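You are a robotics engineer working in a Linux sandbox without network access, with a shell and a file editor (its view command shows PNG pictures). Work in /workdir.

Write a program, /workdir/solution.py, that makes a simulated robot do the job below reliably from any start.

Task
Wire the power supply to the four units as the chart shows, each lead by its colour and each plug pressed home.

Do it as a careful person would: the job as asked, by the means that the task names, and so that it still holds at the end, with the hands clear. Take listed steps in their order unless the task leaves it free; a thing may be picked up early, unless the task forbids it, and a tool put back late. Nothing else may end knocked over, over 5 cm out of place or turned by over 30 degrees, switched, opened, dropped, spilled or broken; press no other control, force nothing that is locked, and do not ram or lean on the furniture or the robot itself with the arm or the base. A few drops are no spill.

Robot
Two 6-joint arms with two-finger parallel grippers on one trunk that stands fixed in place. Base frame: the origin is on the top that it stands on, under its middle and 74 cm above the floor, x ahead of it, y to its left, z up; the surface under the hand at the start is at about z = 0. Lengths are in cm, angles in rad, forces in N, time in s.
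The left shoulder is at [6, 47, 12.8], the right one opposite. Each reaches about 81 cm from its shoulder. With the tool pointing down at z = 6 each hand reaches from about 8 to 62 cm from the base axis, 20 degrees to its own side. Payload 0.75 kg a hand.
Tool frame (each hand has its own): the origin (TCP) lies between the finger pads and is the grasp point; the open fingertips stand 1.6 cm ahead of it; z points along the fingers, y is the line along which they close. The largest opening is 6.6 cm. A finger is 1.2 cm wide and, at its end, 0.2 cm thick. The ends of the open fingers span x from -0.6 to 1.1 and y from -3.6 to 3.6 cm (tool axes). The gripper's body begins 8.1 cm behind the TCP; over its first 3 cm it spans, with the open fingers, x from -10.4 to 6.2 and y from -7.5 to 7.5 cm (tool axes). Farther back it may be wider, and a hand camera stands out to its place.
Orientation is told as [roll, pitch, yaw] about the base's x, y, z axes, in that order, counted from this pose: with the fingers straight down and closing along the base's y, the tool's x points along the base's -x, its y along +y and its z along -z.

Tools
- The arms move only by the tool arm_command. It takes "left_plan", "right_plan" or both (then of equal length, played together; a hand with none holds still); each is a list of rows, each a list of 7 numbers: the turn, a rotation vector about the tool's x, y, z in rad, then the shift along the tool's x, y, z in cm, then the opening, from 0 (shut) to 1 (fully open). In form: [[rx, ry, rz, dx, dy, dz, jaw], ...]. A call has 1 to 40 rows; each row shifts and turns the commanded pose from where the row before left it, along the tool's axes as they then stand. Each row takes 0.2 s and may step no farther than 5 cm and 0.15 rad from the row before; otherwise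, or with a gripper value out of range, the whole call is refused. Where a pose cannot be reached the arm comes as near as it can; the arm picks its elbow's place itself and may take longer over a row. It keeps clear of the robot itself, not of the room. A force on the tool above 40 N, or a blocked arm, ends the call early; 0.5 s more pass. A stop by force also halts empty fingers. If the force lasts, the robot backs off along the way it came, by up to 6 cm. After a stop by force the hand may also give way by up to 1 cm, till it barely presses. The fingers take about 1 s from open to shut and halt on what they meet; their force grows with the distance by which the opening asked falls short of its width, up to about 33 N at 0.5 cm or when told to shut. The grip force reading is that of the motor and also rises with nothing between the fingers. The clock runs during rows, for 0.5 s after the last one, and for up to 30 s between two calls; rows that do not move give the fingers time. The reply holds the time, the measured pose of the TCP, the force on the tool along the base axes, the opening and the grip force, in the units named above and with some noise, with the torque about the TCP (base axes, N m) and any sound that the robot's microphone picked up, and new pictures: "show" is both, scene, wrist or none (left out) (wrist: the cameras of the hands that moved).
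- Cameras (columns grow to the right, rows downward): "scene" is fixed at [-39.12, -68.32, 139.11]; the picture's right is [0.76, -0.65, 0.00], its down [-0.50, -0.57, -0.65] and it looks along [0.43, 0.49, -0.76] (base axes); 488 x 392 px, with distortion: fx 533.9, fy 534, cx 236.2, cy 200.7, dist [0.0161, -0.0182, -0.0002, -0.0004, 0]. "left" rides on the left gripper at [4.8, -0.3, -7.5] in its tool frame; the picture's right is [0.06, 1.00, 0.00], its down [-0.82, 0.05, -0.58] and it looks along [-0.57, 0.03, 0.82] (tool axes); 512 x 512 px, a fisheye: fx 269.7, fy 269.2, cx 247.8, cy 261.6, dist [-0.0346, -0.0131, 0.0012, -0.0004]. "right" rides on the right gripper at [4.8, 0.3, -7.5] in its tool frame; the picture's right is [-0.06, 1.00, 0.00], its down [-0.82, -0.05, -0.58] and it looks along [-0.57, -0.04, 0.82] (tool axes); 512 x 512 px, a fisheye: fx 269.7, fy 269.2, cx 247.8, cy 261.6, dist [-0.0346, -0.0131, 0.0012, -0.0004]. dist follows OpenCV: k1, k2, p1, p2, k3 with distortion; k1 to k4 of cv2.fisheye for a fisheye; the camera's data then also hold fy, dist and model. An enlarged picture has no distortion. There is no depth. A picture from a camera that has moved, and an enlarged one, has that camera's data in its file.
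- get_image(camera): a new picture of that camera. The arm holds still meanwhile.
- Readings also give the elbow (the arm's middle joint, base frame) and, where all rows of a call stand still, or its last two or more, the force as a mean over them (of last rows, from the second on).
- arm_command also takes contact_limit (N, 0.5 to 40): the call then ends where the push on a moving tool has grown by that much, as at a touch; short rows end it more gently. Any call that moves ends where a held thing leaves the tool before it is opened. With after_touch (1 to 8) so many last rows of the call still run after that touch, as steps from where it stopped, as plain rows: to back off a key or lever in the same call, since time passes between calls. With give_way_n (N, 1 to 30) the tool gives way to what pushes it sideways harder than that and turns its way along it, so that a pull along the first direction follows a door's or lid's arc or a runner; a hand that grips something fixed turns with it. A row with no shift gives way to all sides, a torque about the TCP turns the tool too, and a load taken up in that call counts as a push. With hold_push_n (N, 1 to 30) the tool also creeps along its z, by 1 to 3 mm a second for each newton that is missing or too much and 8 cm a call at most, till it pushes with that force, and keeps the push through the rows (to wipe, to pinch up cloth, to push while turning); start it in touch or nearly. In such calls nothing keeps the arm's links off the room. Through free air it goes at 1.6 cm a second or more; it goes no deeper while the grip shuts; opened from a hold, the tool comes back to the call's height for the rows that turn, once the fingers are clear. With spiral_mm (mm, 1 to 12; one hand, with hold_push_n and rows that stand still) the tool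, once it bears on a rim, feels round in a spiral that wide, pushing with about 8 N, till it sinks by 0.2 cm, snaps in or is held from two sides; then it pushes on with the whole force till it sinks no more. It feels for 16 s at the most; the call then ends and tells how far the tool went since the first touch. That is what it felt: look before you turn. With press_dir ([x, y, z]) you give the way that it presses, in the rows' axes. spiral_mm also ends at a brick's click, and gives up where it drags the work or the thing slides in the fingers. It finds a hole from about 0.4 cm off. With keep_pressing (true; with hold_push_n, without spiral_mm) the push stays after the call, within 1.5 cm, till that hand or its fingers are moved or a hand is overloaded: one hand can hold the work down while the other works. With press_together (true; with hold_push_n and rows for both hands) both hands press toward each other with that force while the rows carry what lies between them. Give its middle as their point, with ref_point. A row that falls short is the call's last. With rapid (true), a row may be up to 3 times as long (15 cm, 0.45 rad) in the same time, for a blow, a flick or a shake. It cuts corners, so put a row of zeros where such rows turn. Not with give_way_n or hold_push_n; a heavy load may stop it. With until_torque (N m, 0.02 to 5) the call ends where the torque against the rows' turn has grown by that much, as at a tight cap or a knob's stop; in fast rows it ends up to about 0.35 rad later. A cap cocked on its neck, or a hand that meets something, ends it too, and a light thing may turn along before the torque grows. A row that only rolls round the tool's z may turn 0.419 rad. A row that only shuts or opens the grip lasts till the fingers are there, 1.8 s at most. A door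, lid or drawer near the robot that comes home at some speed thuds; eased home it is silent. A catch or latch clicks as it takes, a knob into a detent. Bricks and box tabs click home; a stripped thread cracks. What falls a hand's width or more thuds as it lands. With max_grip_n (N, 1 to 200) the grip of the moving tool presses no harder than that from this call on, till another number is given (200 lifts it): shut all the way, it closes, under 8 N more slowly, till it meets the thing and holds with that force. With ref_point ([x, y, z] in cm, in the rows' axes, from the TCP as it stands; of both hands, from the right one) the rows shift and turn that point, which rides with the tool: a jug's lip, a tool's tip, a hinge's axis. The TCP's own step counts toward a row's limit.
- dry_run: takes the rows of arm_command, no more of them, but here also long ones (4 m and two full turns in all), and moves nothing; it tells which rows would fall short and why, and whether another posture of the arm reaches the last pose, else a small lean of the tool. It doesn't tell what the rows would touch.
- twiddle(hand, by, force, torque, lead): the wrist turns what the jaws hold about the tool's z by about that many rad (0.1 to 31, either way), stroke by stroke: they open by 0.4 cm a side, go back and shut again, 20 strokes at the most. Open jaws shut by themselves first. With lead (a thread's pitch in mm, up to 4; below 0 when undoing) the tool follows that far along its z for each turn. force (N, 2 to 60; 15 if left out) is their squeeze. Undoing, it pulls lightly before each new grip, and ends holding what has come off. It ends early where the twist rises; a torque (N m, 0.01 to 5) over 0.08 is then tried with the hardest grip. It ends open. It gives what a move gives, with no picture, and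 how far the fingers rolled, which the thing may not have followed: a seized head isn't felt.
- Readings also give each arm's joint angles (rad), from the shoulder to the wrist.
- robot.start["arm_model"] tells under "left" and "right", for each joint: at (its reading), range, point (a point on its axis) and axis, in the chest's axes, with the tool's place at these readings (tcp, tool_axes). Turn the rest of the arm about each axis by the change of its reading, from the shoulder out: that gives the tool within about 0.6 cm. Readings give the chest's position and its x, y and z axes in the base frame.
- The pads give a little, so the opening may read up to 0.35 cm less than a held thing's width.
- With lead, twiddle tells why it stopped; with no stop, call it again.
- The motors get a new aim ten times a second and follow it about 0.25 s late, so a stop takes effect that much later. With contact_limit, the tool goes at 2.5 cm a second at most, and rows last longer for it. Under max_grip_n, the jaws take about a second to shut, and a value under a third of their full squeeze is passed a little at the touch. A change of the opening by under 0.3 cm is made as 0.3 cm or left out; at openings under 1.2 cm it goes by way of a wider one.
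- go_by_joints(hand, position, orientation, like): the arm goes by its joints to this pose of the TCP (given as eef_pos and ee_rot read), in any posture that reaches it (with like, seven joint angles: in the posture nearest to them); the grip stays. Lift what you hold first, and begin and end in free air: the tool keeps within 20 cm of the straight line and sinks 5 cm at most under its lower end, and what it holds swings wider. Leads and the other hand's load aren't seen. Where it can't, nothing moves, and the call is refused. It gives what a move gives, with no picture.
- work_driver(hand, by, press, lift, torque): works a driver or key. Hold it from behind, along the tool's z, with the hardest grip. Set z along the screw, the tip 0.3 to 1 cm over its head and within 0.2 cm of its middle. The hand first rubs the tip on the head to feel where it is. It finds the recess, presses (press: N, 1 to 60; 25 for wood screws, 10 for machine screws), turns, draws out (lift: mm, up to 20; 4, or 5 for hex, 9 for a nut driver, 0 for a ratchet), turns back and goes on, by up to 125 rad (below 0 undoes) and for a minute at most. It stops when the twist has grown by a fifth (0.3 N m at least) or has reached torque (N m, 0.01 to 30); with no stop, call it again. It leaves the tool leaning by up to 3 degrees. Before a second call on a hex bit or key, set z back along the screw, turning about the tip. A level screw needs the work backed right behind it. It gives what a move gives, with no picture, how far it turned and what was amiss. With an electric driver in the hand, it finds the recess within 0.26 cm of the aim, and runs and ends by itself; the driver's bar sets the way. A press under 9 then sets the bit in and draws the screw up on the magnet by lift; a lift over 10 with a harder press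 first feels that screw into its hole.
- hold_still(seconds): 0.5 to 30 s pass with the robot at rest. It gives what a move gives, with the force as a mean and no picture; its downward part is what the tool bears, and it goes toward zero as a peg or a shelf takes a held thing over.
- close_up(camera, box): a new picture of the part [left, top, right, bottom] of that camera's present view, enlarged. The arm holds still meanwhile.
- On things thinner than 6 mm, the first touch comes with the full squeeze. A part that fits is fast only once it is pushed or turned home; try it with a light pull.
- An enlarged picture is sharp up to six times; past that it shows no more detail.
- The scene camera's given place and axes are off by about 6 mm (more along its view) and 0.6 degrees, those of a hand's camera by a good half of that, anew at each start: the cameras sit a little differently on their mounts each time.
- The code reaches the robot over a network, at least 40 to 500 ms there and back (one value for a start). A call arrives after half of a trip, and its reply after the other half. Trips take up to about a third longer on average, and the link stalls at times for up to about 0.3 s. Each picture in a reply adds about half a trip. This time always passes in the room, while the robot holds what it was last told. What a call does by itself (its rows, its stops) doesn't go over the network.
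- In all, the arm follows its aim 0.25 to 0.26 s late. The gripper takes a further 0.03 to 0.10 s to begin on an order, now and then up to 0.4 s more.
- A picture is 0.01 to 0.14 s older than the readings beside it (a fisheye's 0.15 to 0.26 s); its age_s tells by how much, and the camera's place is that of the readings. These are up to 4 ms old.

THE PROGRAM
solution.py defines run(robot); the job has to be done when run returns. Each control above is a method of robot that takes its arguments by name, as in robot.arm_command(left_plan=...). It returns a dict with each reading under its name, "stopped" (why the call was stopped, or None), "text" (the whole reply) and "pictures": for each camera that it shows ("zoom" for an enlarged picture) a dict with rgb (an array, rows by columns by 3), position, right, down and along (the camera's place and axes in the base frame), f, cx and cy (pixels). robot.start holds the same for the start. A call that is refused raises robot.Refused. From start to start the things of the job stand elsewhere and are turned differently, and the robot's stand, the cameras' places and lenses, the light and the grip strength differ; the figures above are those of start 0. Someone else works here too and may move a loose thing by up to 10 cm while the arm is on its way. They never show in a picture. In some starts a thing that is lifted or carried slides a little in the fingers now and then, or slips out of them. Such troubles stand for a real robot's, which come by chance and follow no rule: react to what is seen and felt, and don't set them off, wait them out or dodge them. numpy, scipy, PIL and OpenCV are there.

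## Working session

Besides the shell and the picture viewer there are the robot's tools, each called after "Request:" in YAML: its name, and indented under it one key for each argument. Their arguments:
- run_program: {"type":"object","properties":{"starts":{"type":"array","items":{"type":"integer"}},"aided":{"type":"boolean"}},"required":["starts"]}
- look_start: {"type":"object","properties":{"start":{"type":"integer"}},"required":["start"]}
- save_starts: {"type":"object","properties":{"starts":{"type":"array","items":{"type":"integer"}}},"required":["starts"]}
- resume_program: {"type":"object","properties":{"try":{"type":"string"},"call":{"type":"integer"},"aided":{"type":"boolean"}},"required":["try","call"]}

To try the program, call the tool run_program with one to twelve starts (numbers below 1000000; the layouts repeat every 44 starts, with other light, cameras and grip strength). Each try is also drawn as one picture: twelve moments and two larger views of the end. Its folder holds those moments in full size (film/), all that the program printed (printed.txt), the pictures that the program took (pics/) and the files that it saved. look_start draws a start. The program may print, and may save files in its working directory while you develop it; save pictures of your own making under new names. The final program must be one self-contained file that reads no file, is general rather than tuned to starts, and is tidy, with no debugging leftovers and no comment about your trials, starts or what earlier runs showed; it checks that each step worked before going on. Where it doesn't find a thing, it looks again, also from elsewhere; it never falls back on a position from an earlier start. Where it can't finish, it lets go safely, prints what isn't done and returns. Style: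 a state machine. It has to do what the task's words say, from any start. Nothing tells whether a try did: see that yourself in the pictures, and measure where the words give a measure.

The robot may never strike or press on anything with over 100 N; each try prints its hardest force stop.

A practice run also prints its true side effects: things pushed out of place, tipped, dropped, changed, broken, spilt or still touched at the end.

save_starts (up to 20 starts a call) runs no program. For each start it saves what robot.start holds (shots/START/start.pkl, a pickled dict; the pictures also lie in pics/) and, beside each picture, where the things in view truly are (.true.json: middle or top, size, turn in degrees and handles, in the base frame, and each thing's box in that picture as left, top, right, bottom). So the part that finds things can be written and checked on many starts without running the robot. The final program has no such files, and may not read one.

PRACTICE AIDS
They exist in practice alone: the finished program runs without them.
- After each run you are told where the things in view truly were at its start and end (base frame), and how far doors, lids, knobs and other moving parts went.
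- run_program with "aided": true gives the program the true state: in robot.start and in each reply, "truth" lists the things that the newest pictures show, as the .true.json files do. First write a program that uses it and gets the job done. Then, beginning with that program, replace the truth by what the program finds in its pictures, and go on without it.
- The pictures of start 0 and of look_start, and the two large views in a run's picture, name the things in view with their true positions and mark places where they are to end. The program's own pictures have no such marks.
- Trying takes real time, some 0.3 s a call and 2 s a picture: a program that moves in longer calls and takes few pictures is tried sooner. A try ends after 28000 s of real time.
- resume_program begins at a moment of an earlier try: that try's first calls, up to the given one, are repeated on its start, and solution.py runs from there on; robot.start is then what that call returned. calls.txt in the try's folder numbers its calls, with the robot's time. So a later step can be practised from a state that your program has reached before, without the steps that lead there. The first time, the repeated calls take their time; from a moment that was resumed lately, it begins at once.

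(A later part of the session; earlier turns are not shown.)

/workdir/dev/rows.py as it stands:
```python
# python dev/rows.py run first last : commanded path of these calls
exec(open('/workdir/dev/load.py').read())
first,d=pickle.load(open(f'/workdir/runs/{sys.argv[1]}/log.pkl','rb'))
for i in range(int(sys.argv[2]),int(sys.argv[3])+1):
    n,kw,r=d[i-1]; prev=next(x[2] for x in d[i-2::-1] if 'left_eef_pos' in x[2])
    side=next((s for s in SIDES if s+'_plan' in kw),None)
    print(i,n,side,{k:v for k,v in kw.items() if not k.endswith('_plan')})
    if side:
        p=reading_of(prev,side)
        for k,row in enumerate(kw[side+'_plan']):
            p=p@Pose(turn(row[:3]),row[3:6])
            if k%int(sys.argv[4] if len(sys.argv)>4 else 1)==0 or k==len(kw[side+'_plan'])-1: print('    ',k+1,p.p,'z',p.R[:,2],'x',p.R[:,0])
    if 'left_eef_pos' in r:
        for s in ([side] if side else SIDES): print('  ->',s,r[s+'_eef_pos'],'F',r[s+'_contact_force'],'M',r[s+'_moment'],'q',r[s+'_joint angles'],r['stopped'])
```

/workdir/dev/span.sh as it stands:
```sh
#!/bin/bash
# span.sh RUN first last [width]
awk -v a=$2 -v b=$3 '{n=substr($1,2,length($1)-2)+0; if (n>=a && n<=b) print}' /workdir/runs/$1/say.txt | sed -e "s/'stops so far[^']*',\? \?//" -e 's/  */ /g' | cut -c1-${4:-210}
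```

```bash
cd /workdir && dev/span.sh 025_start6 497 538 200 | grep -v "note " | grep -v "^\[[0-9]*\] look" | grep -v "relax\|== [cfm]" ; python dev/rows.py 025_start6 530 531 5
```

```text
[497] plan left 44 cost 8.3 green [37.68 33.02 5.72] D 
[497] == pick green t=751 wall=2613
[499] loose [37.02 32.81 4.42] ax[ 0.07 1. -0.05] s0.75 inhand [-0.58 0.16 9.42] F 2.9 TRUE [28.8, 23.1, 6.0] y122 t0 [37.6, 33.1, 5.8] y166 t58
[499] !! SETBACK pick the green plug lies too close to something []
[499] == recover green t=758 wall=2627
[503] plan left 44 cost 7.9 green [37.67 33.05 5.82] D 
[503] == pick green t=764 wall=2641
[505] !! SETBACK pick the green plug is not where it was []
[505] == recover green t=768 wall=2652
[509] plan left 44 cost 7.8 green [37.68 33.01 5.82] D 
[509] == pick green t=774 wall=2664
[511] loose [37.32 31.72 4.12] ax[ 0.17 0.95 -0.25] s0.74 inhand [-1.43 0.67 9.16] F 1.3 TRUE [28.8, 23.1, 6.0] y122 t0 [37.6, 33.1, 5.8] y166 t58
[511] !! SETBACK pick the green plug lies too close to something []
[511] == recover green t=779 wall=2673
[515] == plan_tug green t=786 wall=2690
[521] traced 3333333333333333333322333322 under 0 foot -3.0
[521] plan left -90 cost 11.6 green [37.66 33.04 5.8 ] [13.29 14.13 0.64] overhang 5.3 
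[521] == pinch_cord green t=796 wall=2718
[526] bear 10.0 [38.41 29.26 9.76]
[530] grip 0.0 0.26 [38.18 29.25 9.43]
[531] HEARD pop
[531] == relay green t=822 wall=2819
[537] grip 2.6 1.0 [15.92 10.09 1.66]
[538] == inspect green t=846 wall=3048
530 arm_command left {}
     1 [38.23 29.32  9.62] z [ 0.14 -0.54 -0.83] x [ 0.24 -0.79  0.56]
  -> left [38.2, 29.24, 9.55] F [-1.5, -1.0, 5.1] M [-0.18, 0.27, -0.15] q [0.232, -0.021, 0.0, 2.187, 0.744, 0.82, 1.611] None
531 arm_command left {}
     1 [38.21 29.24 10.48] z [ 0.14 -0.54 -0.83] x [ 0.24 -0.79  0.56]
     6 [38.26 29.24 18.82] z [ 0.14 -0.54 -0.83] x [ 0.24 -0.79  0.56]
  -> left [38.12, 29.47, 17.53] F [1.0, -0.8, -6.8] M [0.08, -0.29, 0.09] q [0.232, -0.134, 0.0, 2.009, 0.585, 1.068, 1.861] None
```

```bash
cd /workdir && wc -l src/*.py && cat build.sh && cat src/80_job.py
```

```text
   100 src/10_geometry.py
   122 src/20_view.py
   181 src/30_base.py
    58 src/35_chart.py
   268 src/40_plug.py
    61 src/45_cord.py
    60 src/50_kinematics.py
    71 src/55_calibration.py
   137 src/60_room.py
   295 src/65_planner.py
   205 src/67_tactics.py
   198 src/70_arm.py
   115 src/75_cell.py
   705 src/80_job.py
  2576 total
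#!/bin/bash
# build.sh [python lines]  -> traced dev build;  build.sh final -> clean build
cd /workdir
if [ "$1" = final ]; then cat src/*.py > solution.py; else cat src/*.py dev/hook.py dev/trace.py > solution.py; for l in "$@"; do echo "$l" >> solution.py; done; fi
python -m pyflakes solution.py 2>/dev/null | head; python -c "import ast;ast.parse(open('solution.py').read())"


# ---------------------------------------------------------------- the job

class State(Enum):
    FIND_BASE = auto()
    CALIBRATE = auto()
    READ_CHART = auto()
    SURVEY = auto()
    CHOOSE_LEAD = auto()
    FIND_PLUGS = auto()
    CHECK_CORD = auto()
    MAKE_PLAN = auto()
    PLAN_TUG = auto()
    PICK = auto()
    PINCH_CORD = auto()
    RAISE_BASE = auto()
    RELAY = auto()
    LOWER_BASE = auto()
    CARRY = auto()
    INSERT = auto()
    PRESS = auto()
    RELEASE = auto()
    INSPECT = auto()
    REGRIP = auto()
    VERIFY = auto()
    RECOVER = auto()
    FINISH = auto()


LOW_HOVER, ENTRY_DEPTH, HOME_GAP = 1.5, 0.22, 0.17
TOUCH_FORCE, ENTRY_FORCE, PRESS_FORCE, MOST_FORCE = 10.0, 13.0, 23.0, 32.0
ROUNDS_PER_LEAD, ROUNDS_PER_SOCKET, MOST_SETBACKS = 16, 4, 40

# Where the pin feels for the hole: along the fingers and across them, from the place aimed at.
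PECKS = ((0, 0), (0.28, 0), (-0.28, 0), (0, 0.22), (0, -0.22), (0.55, 0), (-0.55, 0))
# A plug that leans jams, so one that sticks is rocked by these steps along the fingers under a growing push.
ROCKING = (0.0, 0.4, -0.8, 1.1, -1.4, 0.7)


def backed(pose, distance):
    return pose.shifted(-distance * pose.R[:, 2])


def outward(side):
    return np.array([1.0, 1.0 if side == "left" else -1.0, 1.0])


class Job:
    """The state machine. Each state's method checks its own work and returns the next state."""

    def __init__(self, robot):
        self.cell = Cell(robot)
        self.room, self.calibration = self.cell.room, self.cell.calibration
        self.arm = self.wiring = self.colour = self.tactics = self.plan = None
        self.number = self.seat = self.mouth = self.hold_on_base = None
        self.unhooked, self.failed_grasps = set(), []
        self.unchecked, self.snapped, self.confirmed, self.verified = [], set(), set(), False
        self.base_found, self.calibrated, self.surveyed = False, set(), False
        self.hints = {colour: [] for colour in HUES}
        self.rounds = Counter()

    def run(self):
        state = State.FIND_BASE
        while state is not None:
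            try:
                state = getattr(self, state.name.lower())()
            except (Setback, self.cell.robot.Refused) as setback:
                print(f"{state.name}: {setback}")
                self.rounds["setbacks"] += 1
                fallback = State.RECOVER if self.rounds["setbacks"] < MOST_SETBACKS else State.FINISH
                state = None if state is State.FINISH else fallback

    # ------------------------------------------------------------ helpers

    def _park(self, arm):
        pose = Pose(tool_axes(0.0), outward(arm.side) * [30.0, 44.0, 30.0])
        if norm(arm.tool().p - pose.p) > 3:
            arm.travel(pose, FULL_OPENING)

    def _use(self, side):
        """Hands the work to that arm, with the other one out of its way."""
        if self.arm is not self.cell.arms[side]:
            self._park(self.cell.arms[side].other)
            self.arm = self.cell.arms[side]
        return self.arm

    def _nearest_arm(self, point):
        def distance(arm):
            return norm((point - arm.kinematics.shoulder)[:2]) - (10 if arm is self.arm else 0)

        return self._use(min(self.cell.arms.values(), key=distance).side)

    def _finder(self, views, colour=None):
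        return PlugFinder(views, colour or self.colour, self.calibration.base())

    def _open_sockets(self, colour):
        return [number for number in self.wiring[colour] if number not in self.room.seated]

    def _plausible(self, plug, views):
        """Rules out the chart's dots and lines, and what floats in the air unless it is very plain to see."""
        sight_lines = np.linspace([view.pose.p for view in views], plug.centre, 30)
        resting = plug.centre[2] < 3.2 or plug.score > 0.8 and self.room.to_base(plug.centre) < 2.5
        return plug.score > 0.7 and self.room.to_chart(sight_lines).min() > 0.4 \
            and (resting or plug.score > 0.88 and self.room.to_base(plug.centre) < 10)

    def _doubt(self, number):
        self.confirmed.discard(number)
        self.unchecked += [] if number in self.unchecked else [number]

    def _note_plugs(self, views):
        """Brings the room's plugs up to date with the views; returns the loose ones that they show, by colour."""
        room, shown = self.room, {}
        for colour, sockets in self.wiring.items():
            finder = self._finder(views, colour)
            found = [plug for plug in finder.search() if self._plausible(plug, views)] \
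                if self._open_sockets(colour) else []
            for number in sockets:
                within = 3.5 if number in room.seated else 1.2
                standing = [plug for plug in found if norm(plug.centre - room.home(number).at(-0.3)) < within]
                found = [plug for plug in found if plug not in standing]
                if standing and number not in room.seated:
                    room.seated[number] = colour
                    self._doubt(number)
            wanted = len(self._open_sockets(colour))
            shown[colour] = found[:wanted]
            kept = [plug for plug in room.loose[colour] if not finder.would_show(plug)]
            if colour != self.colour:
                found = [plug for plug in found if all(norm(plug.centre - old.centre) > 2.5 for old in kept)]
            kept = [plug for plug in kept if all(norm(plug.centre - new.centre) > 2.5 for new in found)]
            known = found + kept if colour == self.colour else sorted(found + kept, key=lambda plug: -plug.score)
            room.loose[colour] = known[:wanted]
        return shown

    # ------------------------------------------------------------ getting to know the place

    def find_base(self):
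        arms = self.cell.arms.values()
        self.base_found = self.rounds["setbacks"] == 0 and any(
            self.cell.find_base(arm, self.cell.first_picture(arm)) for arm in arms)
        for place, arm in itertools.product(([24.0, 24.0, 30.0], [32.0, 12.0, 28.0]), arms):
            if not self.base_found:
                start = arm.tool()
                arm.nudge(UP * max(0.0, place[2] - start.p[2]), stride=3.0)
                arm.glide([Pose(tool_axes(0.0), outward(arm.side) * place)], FULL_OPENING)
                self.base_found = self.cell.find_base(arm, self.cell.picture(arm))
        return State.CALIBRATE if self.base_found else State.FINISH

    def calibrate(self):
        """Sights the base from the most telling poses till each camera's place on its hand is known."""
        for side in ("right", "left"):
            arm, sightings = self._use(side), 0
            for _ in range(7):
                if side in self.calibrated:
                    break
                targets = self.calibration.base()([[x, 0.0, TOP] for x in (0.0, -7.0 * outward(side)[1])])
                viewpoints = [pair for target in targets
                              for pair in self.cell.viewpoints(arm, target, 21.0, pitches=(35, 0, -35))]
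                view = self.cell.visit(arm, [(0.3 * cost + 3 * np.log(self.calibration.doubt(side, pose)), pose)
                                             for cost, pose in viewpoints])
                sightings += view is not None and view.marks > 0
                if sightings >= 3 and self.calibration.doubt(side) < 0.13 or sightings >= 5:
                    self.calibrated.add(side)
            if sightings >= 3:
                self.calibrated.add(side)
            if side not in self.calibrated:
                raise Setback(f"the {side} camera does not make out the base")
        return State.READ_CHART

    def read_chart(self):
        arm, views = self._use("left"), []
        for x, distance in ((0, 34), (10, 30), (-10, 30), (18, 28), (-16, 28), (5, 40)):
            target = self.calibration.base()([x, 21.0, 11.0])
            facing = self.calibration.base().R[:, 1]
            viewpoints = self.cell.viewpoints(arm, target, distance, pitches=(-20, -35))
            view = self.cell.visit(arm, [(cost + 6 * angle_between(pose.R[:2, 2], facing[:2]), pose)
                                         for cost, pose in viewpoints])
            views += [] if view is None else [view]
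            chart = find_chart(views)
            if chart is not None and wiring_of(chart[1]) is not None:
                self.room.chart, self.wiring = chart[0], wiring_of(chart[1])
                return State.SURVEY
        raise Setback("the chart cannot be read")

    def survey(self):
        for x in (24.0, -26.0):
            target = self.calibration.base()([x, -8.0, 0.0])
            self._note_plugs(self.cell.look_round(self._nearest_arm(target), target, 32.0))
        self.surveyed = True
        return State.CHOOSE_LEAD

    # ------------------------------------------------------------ one plug after another

    def _may_be_hooked(self, colour):
        """Whether the lead lies so that its cord could run round one of the base's feet, and would tear if pulled."""
        plugs = self.room.loose[colour]
        if colour in self.unhooked or len(self._open_sockets(colour)) < 2:
            return False
        return len(plugs) < 2 or self.room.foot_within(cord_between(*plugs), 3.5) is not None

    def choose_lead(self):
        """Hooked leads are freed first. Then come those of the inner supply sockets, the hardest to get at later."""
        if self.cell.heard.pop("pop", 0):
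            for number in self.room.seated:
                self._doubt(number)
        if self.unchecked:
            return State.INSPECT
        waiting = [colour for colour in HUES if self._open_sockets(colour) and self.rounds[colour] < ROUNDS_PER_LEAD]
        if not waiting:
            return State.VERIFY

        def rank(colour):
            x = SOCKETS[self.wiring[colour][0], 0]
            return (self.rounds[colour] // 8, not self._may_be_hooked(colour), len(self._open_sockets(colour)),
                    abs(x), -x)

        self.colour = min(waiting, key=rank)
        self.rounds[self.colour] += 1
        self.verified = False
        return State.FIND_PLUGS

    def find_plugs(self):
        known = self.room.loose[self.colour]
        places = ([np.mean([plug.centre for plug in known], axis=0)] if known else []) + self.hints[self.colour]
        sweep = self.calibration.base()([(x, y, 0.0) for x in (0, -20, 20, -36, 34) for y in (-14, 4)])
        for number in set(self.wiring[self.colour]) & set(self.room.seated):
            sweep = self.room.socket(number) * [1, 1, 0] + np.vstack([TOP * UP, 15 * level(np.arange(6) * np.pi / 3)])
        if places:
            sweep = sweep[np.argsort(norm(sweep - places[0], axis=1))]
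        for target in places + list(sweep):
            for _ in range(2):
                shown = self._note_plugs(self.cell.look_round(self._nearest_arm(target), target, 22.0))[self.colour]
                if self.unchecked:
                    return State.INSPECT
                if not shown:
                    break
                middle = np.mean([plug.centre for plug in shown], axis=0)
                if norm(middle - target) < 10:
                    return State.CHECK_CORD if self._may_be_hooked(self.colour) else State.MAKE_PLAN
                target = middle
        raise Setback(f"no loose {self.colour} plug is to be seen")

    def _trace_cord(self):
        """For each loose plug of the lead, the run of the cord from it and which of its points are seen twice."""
        room, colour = self.room, self.colour
        target = np.mean([plug.at(RELIEF_END - 4) for plug in room.loose[colour]], axis=0)
        views = self.cell.look_round(self._nearest_arm(target), target, 24.0, count=3)
        if not self._note_plugs(views)[colour]:
            raise Setback(f"the {colour} plug is not where it was")
        tracer = CordTracer(views, colour, self.calibration.base())
        for plug in room.loose[colour]:
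            run, sightings = tracer.trace(plug, room.twin(colour, plug))
            yield plug, run, sightings > 1

    def _misses_near(self, plan, within_turn):
        offsets = [plan.grasp.pose.offset_to(pose) for pose in self.failed_grasps]
        return sum(norm(offset[:3]) < 2.0 and norm(offset[3:]) < within_turn for offset in offsets)

    def _adopt(self, plans):
        """Takes the cheapest plan, shunning grasps that have failed; returns whether there is one."""
        plans = [plan for plan in plans if self._misses_near(plan, np.pi) < 3]
        self.plan = min(plans, key=lambda plan: plan.cost + 4 * self._misses_near(plan, 0.4), default=None)
        return self.plan is not None

    def check_cord(self):
        """Follows the cord and, if it runs round a foot under the base's plate, plans how to free it."""
        room, colour = self.room, self.colour
        _, run, sure = next(self._trace_cord())
        if sure.mean() < 0.35 and len(room.loose[colour]) == 2:
            run = cord_between(*room.loose[colour])
        foot = room.foot_within(run, 1.6)
        if foot is None or room.under_plate(run).sum() < 4:
            self.unhooked.add(colour)
            return State.CHOOSE_LEAD
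        self.tactics = Tactics(room, colour, self.wiring[colour], foot)
        if not self._adopt(self.tactics.freeing_plans()):
            raise Setback(f"the {colour} cord is caught behind a foot of the base")
        return State.PICK

    def make_plan(self):
        """A plug that is awkward to seat as it lies is first laid down afresh, the less readily the more often."""
        self.tactics = Tactics(self.room, self.colour, self.wiring[self.colour])
        plans = self.tactics.direct_plans()
        if not self._adopt(plans) or self.plan.cost > 12 + 6 * self.rounds["relays"]:
            plans += [plan._replace(cost=plan.cost + 20 * (plan.cost > RELAY_COST + 2))
                      for plan in self.tactics.relay_plans()]
        return State.PICK if self._adopt(plans) else State.PLAN_TUG

    def plan_tug(self):
        """A plug that the fingers cannot get round is to be moved by its cord."""
        if not self._adopt([plan for traced in self._trace_cord() for plan in self.tactics.tugging_plans(*traced)]):
            self.failed_grasps.clear()
            raise Setback(f"the {self.colour} lead is out of the hands' reach")
< truncated lines 315-418 >
...      raised = (base @ lift.tilt)(base.local(self.hold_on_base.p))
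        helper.lean(-14.0, np.zeros(6))
        for _ in range(10):
            lacking = raised - helper.tool().p
            if lacking[2] < 0.15 and helper.holds(5.2):
                return State.RELAY
            helper.nudge(np.clip(0.6 * lacking + 0.1 * UP, -0.5, 0.5), stride=0.3)
        raise Setback("the base does not lift")

    def lower_base(self):
        helper = self.arm.other
        if helper.holds():
            helper.glide([self.hold_on_base], stride=0.4)
        if helper.tool().p[2] < self.hold_on_base.p[2] + 4:
            helper.relax()
            helper.grip(UNIT_OPENING)
            helper.nudge(APPROACH * UP, stride=2.0)
        self.hold_on_base = None
        self._park(helper)
        return State.FIND_PLUGS

    def _check_hold(self):
        if not self.arm.holds_plug():
            raise Setback(f"the {self.colour} plug has slipped in the fingers")

    def _anchor(self):
        """Where the held plug's cord ends, if that is known."""
        return next((twin.at(RELIEF_END) for twin in self.room.plugs(self.colour)), None)

    def relay(self):
        """Lays the held plug down on the planned spot."""
        arm, spot, overhang = self.arm, self.plan.spot, self.plan.overhang
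        turned = turn(UP * heading_of(spot.axis)) @ lying_grasp(grasp_angle(arm.held))[0].R
        pose = seating_pose(arm.held, spot, turned)
        arm.travel(pose.shifted((3.0 + overhang) * UP + 0.5 * overhang * spot.axis), anchor=self._anchor(), stride=2.5)
        for gap in (1.0, 0.15):
            arm.steer(pose.shifted(gap * UP), 0.9)
        self.room.loose[self.colour].append(spot)
        self.rounds["relays"] += self.hold_on_base is None
        arm.let_go()
        return State.CHOOSE_LEAD if self.hold_on_base is None else State.LOWER_BASE

    def carry(self):
        """Takes the plug over its socket. A first plug goes high, and its twin is let down on a chosen spot."""
        arm = self.arm
        for _, self.seat, descent, twin in self.tactics.deliveries(arm.side, arm.tool(), arm.held, self.number)[:12:2]:
            hover = self.seat.shifted(HOVER * UP)
            if descent is not None:
                self.room.loose[self.colour] = []
            way = arm.way_to(hover, anchor=self._anchor()) if descent is None \
                else arm.way_to(descent[0], heights=(HANG_HEIGHT, HANG_HEIGHT + 7))
            if way is not None:
                break
        else:
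            raise Setback(f"the {self.colour} plug cannot be seated as it is held")
        if descent is None:
            arm.travel(hover, stride=2.5, way=way)
        else:
            self.hints[self.colour].insert(0, twin.centre)
            arm.travel(descent[0], stride=3.0, rest=5, way=way)
            self._check_hold()
            self.room.loose[self.colour] = [twin]
            arm.glide(descent[1:2], stride=1.0)
            arm.glide(descent[2:] + [hover], stride=1.8)
        self._check_hold()
        self.cell.heard.pop("snap", 0)
        return State.INSERT

    # ------------------------------------------------------------ seating a plug

    def _over(self, place, gap):
        """The tool's pose with the held plug upright and its pin's tip that far above place."""
        return seating_pose(self.arm.held, Plug(place + (PIN_TIP + gap) * UP, -UP), self.seat.R)

    def _take_sight(self):
        """Looks how the plug sits in the fingers and where the socket's mouth is by the arm's own reckoning.

        Returns how far the pin is from where it was thought to be."""
        arm = self.arm
        view = self.cell.look(arm)
        self.mouth = arm.reckoning(view)(self.room.socket(self.number))
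        to_view = arm.reckoning(view).inverse() @ arm.tool()
        guess = arm.held.moved(to_view)
        finder = self._finder([self.cell.close_up(arm, view, guess.at(0.2), 2.8)])
        seen = finder.fit(Guesses([guess], 0.5, 0.1))
        if seen.score < 0.78:
            slid = [Plug(guess.at(slide), turn(swing * to_view.R[:, 1]) @ guess.axis)
                    for slide in (-0.8, 0.0, 0.8) for swing in (-0.6, -0.3, 0.0, 0.3, 0.6)]
            seen = finder.fit(Guesses(slid, 0.4, 0.3))
        off_pads = norm(seen.at(np.linspace(RELIEF_END, BODY_FRONT, 12)) - to_view(1.1 * UP), axis=1).min()
        if seen.score < 0.78 or off_pads > 1.2:
            return np.inf
        seen = finder.sharpen(seen)
        arm.held = seen.moved(to_view.inverse())
        return norm(seen.tip - guess.tip)

    def _take_aim(self):
        """Comes down to hover over the socket, till two looks in a row agree on the pin."""
        arm = self.arm
        self._take_sight()
        for _ in range(2):
            if not arm.planner.allows(self._over(self.mouth, -HOME_DEPTH), arm.opening()):
                raise Setback(f"the {self.colour} plug has turned too far in the fingers")
            arm.steer(self._over(self.mouth, LOW_HOVER), stride=2.0)
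            self._check_hold()
            if self._take_sight() < 0.35:
                return

    def _peck(self, place):
        """Lowers the pin onto place, steering as it goes; returns the height at which a light push leaves its tip."""
        arm, over = self.arm, self._over(place, 0.0)
        for gap in (0.7, 0.4, 0.25, 0.25, 0.2, 0.2):
            off = arm.tool().offset_to(over.shifted(gap * UP))
            miss = arm.plug().tip - place
            if miss[2] < 0.45 and norm(miss[:2]) < 0.09:
                break
            arm.nudge(0.75 * (gap * UP - miss), 0.75 * off[3:] * (gap > 0.3))
        arm.bear_down(over, ENTRY_FORCE, over.p[2] - 2 * ENTRY_DEPTH)
        return arm.plug().tip[2]

    def insert(self):
        arm, felt = self.arm, []
        self.rounds["aims"] += 1
        if self.rounds["aims"] > 3:
            raise Setback(f"the {self.colour} plug does not go into socket {SOCKET_NAMES[self.number]}")
        self._take_aim()
        closing = self.seat.R[:, 1]
        for ahead, aside in PECKS[:3 if self.rounds["aims"] == 1 else None]:
            place = self.mouth + ahead * np.cross(closing, UP) + aside * closing
            place[2] = max(felt, default=place[2])
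            felt.append(self._peck(place))
            if felt[-1] < place[2] - ENTRY_DEPTH or self.cell.heard["snap"]:
                self.mouth = place
                return State.PRESS
            arm.relax()
            arm.nudge(1.0 * UP)
        arm.nudge(2.0 * UP)
        return State.INSERT

    def press(self):
        """Pushes the plug down till it snaps home, has come to a stop or slips in the fingers."""
        arm, over, heard = self.arm, self._over(self.mouth, 0.0), self.cell.heard
        home = over.p[2] - HOME_DEPTH
        try:
            arm.bear_down(over, PRESS_FORCE, home - 0.3)
            for sway in ROCKING:
                if heard["snap"] or arm.tool().p[2] < home - 0.3:
                    break
                arm.lean(np.clip(MOST_FORCE - arm.push(), 0, 3.0), np.r_[sway * cord_side(over.R), 0, 0, 0])
        except Setback as setback:
            print(f"PRESS: {setback}")
        arm.relax()
        if not heard["snap"] and np.isfinite(self._take_sight()) and arm.holds_plug() \
                and arm.plug().tip[2] > self.mouth[2] - ENTRY_DEPTH:
            arm.nudge(3.0 * UP)
            return State.INSERT
        return State.RELEASE

    def release(self):
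        """A plug that was not heard to snap home is to be inspected."""
        self.room.seated[self.number] = self.colour
        self.rounds["relays"] = 0
        self._doubt(self.number)
        if self.cell.heard.pop("snap", 0):
            self.unchecked.remove(self.number)
            self.snapped.add(self.number)
            self.confirmed.add(self.number)
        self.arm.let_go()
        return State.CHOOSE_LEAD

    def _sight_seated(self, view):
        """The plug that stands in the socket as an enlarged picture shows it; None if it shows none."""
        home = self.room.home(self.number)
        finder = self._finder([self.cell.close_up(self.arm, view, home.at(-0.4), 2.8)])
        seen = finder.fit(Guesses([home, Plug(home.at(-0.4), -UP)], np.diag([0.08, 0.08, 0.5]), 0.15, PIN_TIP))
        if seen.score < 0.6:
            return None
        seen = finder.sharpen(seen)
        sight, miss = seen.at(BODY_FRONT) - view.pose.p, home.centre - seen.at(BODY_FRONT)
        shift = sight * (miss[:2] @ sight[:2]) / (sight[:2] @ sight[:2])
        return seen.moved(Pose(p=shift)) if norm((miss - shift)[:2]) < 0.4 and norm(shift) < 1.5 else None

    def _views_of(self, plug):
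        """Views that show the plug from the side along with the base's print: from here if that will do, then others."""
        arm, lines = self.arm, []
        camera = arm.tool() @ self.calibration.mount(arm.side)
        line = plug.centre - camera.p
        if norm(line) < 30 and 0.25 < -unit(line)[2] < 0.8 and angle_between(line, camera.R[:, 2]) < rad(40):
            lines.append(line)
            yield self.cell.look(arm)
        for _ in range(3):
            arm = self._nearest_arm(plug.centre)
            view = self.cell.visit(arm, self.cell.viewpoints(arm, plug.centre, 24.0, taken=lines, pitches=(-25, 64)))
            if view is not None:
                lines.append(plug.centre - view.pose.p)
                yield view

    def inspect(self):
        """Looks whether a plug stands in its socket with its shoulder down on the top."""
        number = self.number = min(self.unchecked, key=lambda n: norm(self.room.socket(n) - self.arm.tool().p))
        self.unchecked.remove(number)
        self.colour = self.room.seated[number]
        gaps = []
        for view in self._views_of(self.room.home(number)):
            plug = self._sight_seated(view) if view.marks else None
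            gaps += [] if plug is None else [plug.at(BODY_FRONT)[2] - TOP]
            if gaps and (gaps[-1] < HOME_GAP or number not in self.snapped):
                break
        if not gaps:
            del self.room.seated[number]
            self.snapped.discard(number)
            self.hints[self.colour].insert(0, self.room.socket(number))
        elif gaps[-1] < HOME_GAP and (number in self.snapped or self.rounds[number] > 1):
            self.confirmed.add(number)
        elif self.rounds[number] < ROUNDS_PER_SOCKET:
            self.rounds[number] += 1
            self.verified = False
            self._doubt(number)
            return State.REGRIP
        return State.CHOOSE_LEAD

    def regrip(self):
        """Takes a plug that stands proud by its strain relief, where the fingers cannot slide down it."""
        options = []
        for arm, held in itertools.product(self.cell.arms.values(), map(held_by_relief, SEATING_ANGLES[:4])):
            costs, R, p = arm.planner.seatings(self.number, held)
            costs += 2 * (arm is not self.arm) + 0.5 * norm(rotvec_of(R @ arm.tool().R.T), axis=1)
            options.append((costs.min(), arm.side, held, Pose(R[costs.argmin()], p[costs.argmin()])))
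        cost, side, held, self.seat = min(options, key=by_cost)
        if np.isinf(cost):
            raise Setback(f"the plug in socket {SOCKET_NAMES[self.number]} is out of the hands' reach")
        arm = self._use(side)
        arm.travel(backed(self.seat.shifted(0.5 * UP), APPROACH), PINCH_OPENING)
        for gaps in ((3.0,), (1.2, 0.3, 0.0), (0.0, 0.0)):
            view = self.cell.look(arm)
            plug = self._sight_seated(view)
            if plug is None:
                raise Setback(f"the plug in socket {SOCKET_NAMES[self.number]} is not to be seen")
            self.mouth, relief = arm.reckoning(view)([self.room.socket(self.number), plug.at(RELIEF_GRIP)])
            for gap in gaps:
                arm.steer(backed(Pose(self.seat.R, relief - self.seat.R @ held.at(RELIEF_GRIP)), gap), 0.85)
        arm.grip(0.0)
        if arm.opening() < 0.35:
            raise Setback(f"the fingers missed the plug in socket {SOCKET_NAMES[self.number]}")
        arm.held = Plug(arm.tool().local(relief) * [1, 0, 1] - RELIEF_GRIP * held.axis, held.axis)
        return State.PRESS

    # ------------------------------------------------------------ ending

    def verify(self):
        """Looks over the finished wiring, and has each plug inspected that does not show where it belongs."""
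        if self.verified:
            return State.FINISH
        self.verified = True
        middle = self.calibration.base()(TOP * UP)
        views = self.cell.look_round(self._nearest_arm(middle), middle, 32.0)
        for number, colour in self.room.seated.items():
            body = self.room.home(number).at(np.array([-0.9, 0.0, 0.9]))
            if not any(np.all(view.sample(view.colour_depth(colour), view.pixels(body), -9) > 0) for view in views):
                self._doubt(number)
        return State.CHOOSE_LEAD

    def _clear_hand(self):
        """Lets down what the working hand still holds, and takes the hand away from the work."""
        arm = self.arm
        if arm.held is not None and arm.holds():
            arm.nudge(-arm.planner.drop(arm.tool(), arm.opening(), arm.held) * UP, stride=2.0)
        if arm.tool().p[2] < 12 or arm.jaw == 0:
            arm.let_go()

    def recover(self):
        """Frees the hands, laying down what they hold, and takes up the work where it stands."""
        arm = self.arm
        if arm is None:
            return State.CALIBRATE if self.base_found else State.FIND_BASE
        if arm.held is not None:
            self.hints[self.colour].insert(0, arm.tool().p * [1, 1, 0])
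            self.rounds["rescues"] += 1
            if arm.holds() and self.rounds["rescues"] < 3:
                arm.relax()
                arm.nudge(3.0 * UP, stride=2.0)
                spot = self.tactics.resting_place(arm.side, arm.plug(), grasp_angle(arm.held), self.plan.overhang)[1]
                self.plan = self.plan._replace(spot=spot if self.plan.lift is None else self.plan.plug)
                if self.plan.spot is not None:
                    return State.RELAY
        self._clear_hand()
        if self.hold_on_base is not None:
            return State.LOWER_BASE
        if len(self.calibrated) < 2:
            return State.CALIBRATE
        if self.wiring is None:
            return State.READ_CHART
        return State.CHOOSE_LEAD if self.surveyed else State.SURVEY

    def finish(self):
        for number, name in enumerate(SOCKET_NAMES):
            if number not in self.confirmed:
                print(f"Not done: socket {name} has no plug that is seen to be home.")
        if self.arm is not None and self.arm.jaw == 0:
            self._clear_hand()
        if self.hold_on_base is not None:
            self.lower_base()
        for arm in self.cell.arms.values() if self.base_found else ():
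            self._park(arm)
        return None


def run(robot):
    Job(robot).run()
```

```bash
cd /workdir && sed -n 310,425p src/80_job.py
```

```text
    def _adapted(self, grasp, plug):
        """That grasp of the plug as it now lies, at another angle if need be."""
        for change in rad([0, 6, -6, 12, -12, 20, 30]) * np.sign(grasp.angle):
            pose = grasp_pose(plug, grasp.pose.R[:, 1], grasp.angle + change, grasp.opening)
            if self.arm.planner.allows(pose, grasp.opening, self.plan.plug.centre):
                return grasp._replace(pose=pose, angle=grasp.angle + change)
        raise Setback(f"the {self.colour} plug lies too close to something")

    def _reach_round(self):
        """Steers the open fingers round the planned plug by sight, the more slowly if it moves; returns the plug."""
        arm, plug, grasp = self.arm, self.plan.plug, self.plan.grasp
        gap = APPROACH
        for stage in range(9):
            before, plug = plug, self._sight_loose(plug, enlarged=gap <= 0)
            grasp = self._adapted(grasp, plug)
            off, pressing = grasp.pose.local(arm.tool().p), arm.push() > 2 * TOUCH_FORCE
            slack = 0.3 if stage < 5 and not pressing else 0.45
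            enough = (1 - 1.5 * slack) * min(bite(plug.moved(grasp.pose.inverse())), 0.65)
            if gap <= 0 and abs(off[0]) < slack and abs(off[1]) < 0.5 \
                    and bite(plug.moved(arm.tool().inverse())) > enough \
                    and norm(grasp.pose.offset_to(arm.tool())[3:]) < 0.4 * slack:
                return plug
            if pressing:
                raise Setback(f"the fingers meet something beside the {self.colour} plug")
            restless = norm(plug.centre - before.centre) > 0.6 or abs(off[1]) > grasp.opening / 2 - 0.7
            gaps = (3.0,) if stage == 0 else (1.5,) if restless and (stage < 4 or abs(off[1]) > 0.6) \
                else (1.2, 0.3, 0.0) if gap > 2 else (0.3, 0.0) if gap > 0 else (-0.1,)
            for gap in gaps:
                arm.steer(backed(grasp.pose, gap), 1.0 if gap > 1 else 0.8)
                if arm.push() > 2 * TOUCH_FORCE:
                    break
        raise Setback(f"the {self.colour} plug keeps moving away")

    def _take_up(self, held, height):
        """Notes that the planned grasp has come off, and lifts the plug."""
        self.failed_grasps.pop()
        self.arm.held, self.number = held, self.plan.socket
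        self.rounds["aims"] = self.rounds["rescues"] = 0
        self.room.loose[self.colour].remove(self.plan.plug)
        self.hints[self.colour] = [self.plan.plug.centre]
        self.arm.nudge(height * UP, stride=2.0)

    def pick(self):
        self.failed_grasps.append(self.plan.grasp.pose)
        arm = self._use(self.plan.side)
        arm.travel(backed(self.plan.grasp.pose, APPROACH), self.plan.grasp.opening)
        held = self._reach_round().moved(arm.tool().inverse())
        arm.grip(0.0)
        if not arm.holds_plug():
            raise Setback(f"the fingers did not close on the {self.colour} plug alone")
        self._take_up(held, 4.0)
        self._check_hold()
        if self.plan.socket is not None:
            return State.CARRY
        return State.RELAY if self.plan.lift is None else State.RAISE_BASE

    def pinch_cord(self):
        """Takes the cord near the plug, which from then on is taken to stand straight out from the fingers."""
        grasp, overhang = self.plan.grasp, self.plan.overhang
        self.failed_grasps.append(grasp.pose)
        arm = self._use(self.plan.side)
        arm.travel(backed(grasp.pose, APPROACH), grasp.opening)
        goal = arm.reckoning(self.cell.look(arm)) @ grasp.pose
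        for gap in (3.0, 1.5, 0.4):
            arm.steer(backed(goal, gap), 0.9)
        arm.bear_down(goal, TOUCH_FORCE, goal.p[2] - 0.1)
        arm.grip(0.0)
        if not arm.holds(thickest=0.7):
            raise Setback(f"the fingers did not close on the {self.colour} cord alone")
        axis = np.array([np.sin(grasp.angle), 0.0, np.cos(grasp.angle)])
        self._take_up(Plug(UP + overhang * axis, axis), overhang + 4.0)
        return State.RELAY

    def raise_base(self):
        """The other hand takes one of the units and tilts the base, till the foot is clear of the cord."""
        helper, lift = self.arm.other, self.plan.lift
        self.hold_on_base = self.calibration.base() @ lift.grip
        helper.travel(self.hold_on_base.shifted(APPROACH * UP), UNIT_OPENING)
        for gaps in ((2.5,), (1.6, 1.4, 0.5, 0.0)):
            base = helper.reckoning(self.cell.look(helper)) @ self.calibration.base()
            for gap in gaps:
                helper.steer((base @ lift.grip).shifted(gap * UP), 0.9)
        helper.grip(0.0)
        self.hold_on_base = helper.tool()
        if not helper.holds(5.2, 6.0):
            raise Setback("the fingers did not close on the unit")
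        raised = (base @ lift.tilt)(base.local(self.hold_on_base.p))
        helper.lean(-14.0, np.zeros(6))
        for _ in range(10):
            lacking = raised - helper.tool().p
            if lacking[2] < 0.15 and helper.holds(5.2):
                return State.RELAY
            helper.nudge(np.clip(0.6 * lacking + 0.1 * UP, -0.5, 0.5), stride=0.3)
        raise Setback("the base does not lift")

    def lower_base(self):
        helper = self.arm.other
        if helper.holds():
            helper.glide([self.hold_on_base], stride=0.4)
        if helper.tool().p[2] < self.hold_on_base.p[2] + 4:
            helper.relax()
            helper.grip(UNIT_OPENING)
            helper.nudge(APPROACH * UP, stride=2.0)
        self.hold_on_base = None
        self._park(helper)
        return State.FIND_PLUGS

    def _check_hold(self):
        if not self.arm.holds_plug():
            raise Setback(f"the {self.colour} plug has slipped in the fingers")

    def _anchor(self):
        """Where the held plug's cord ends, if that is known."""
        return next((twin.at(RELIEF_END) for twin in self.room.plugs(self.colour)), None)
```

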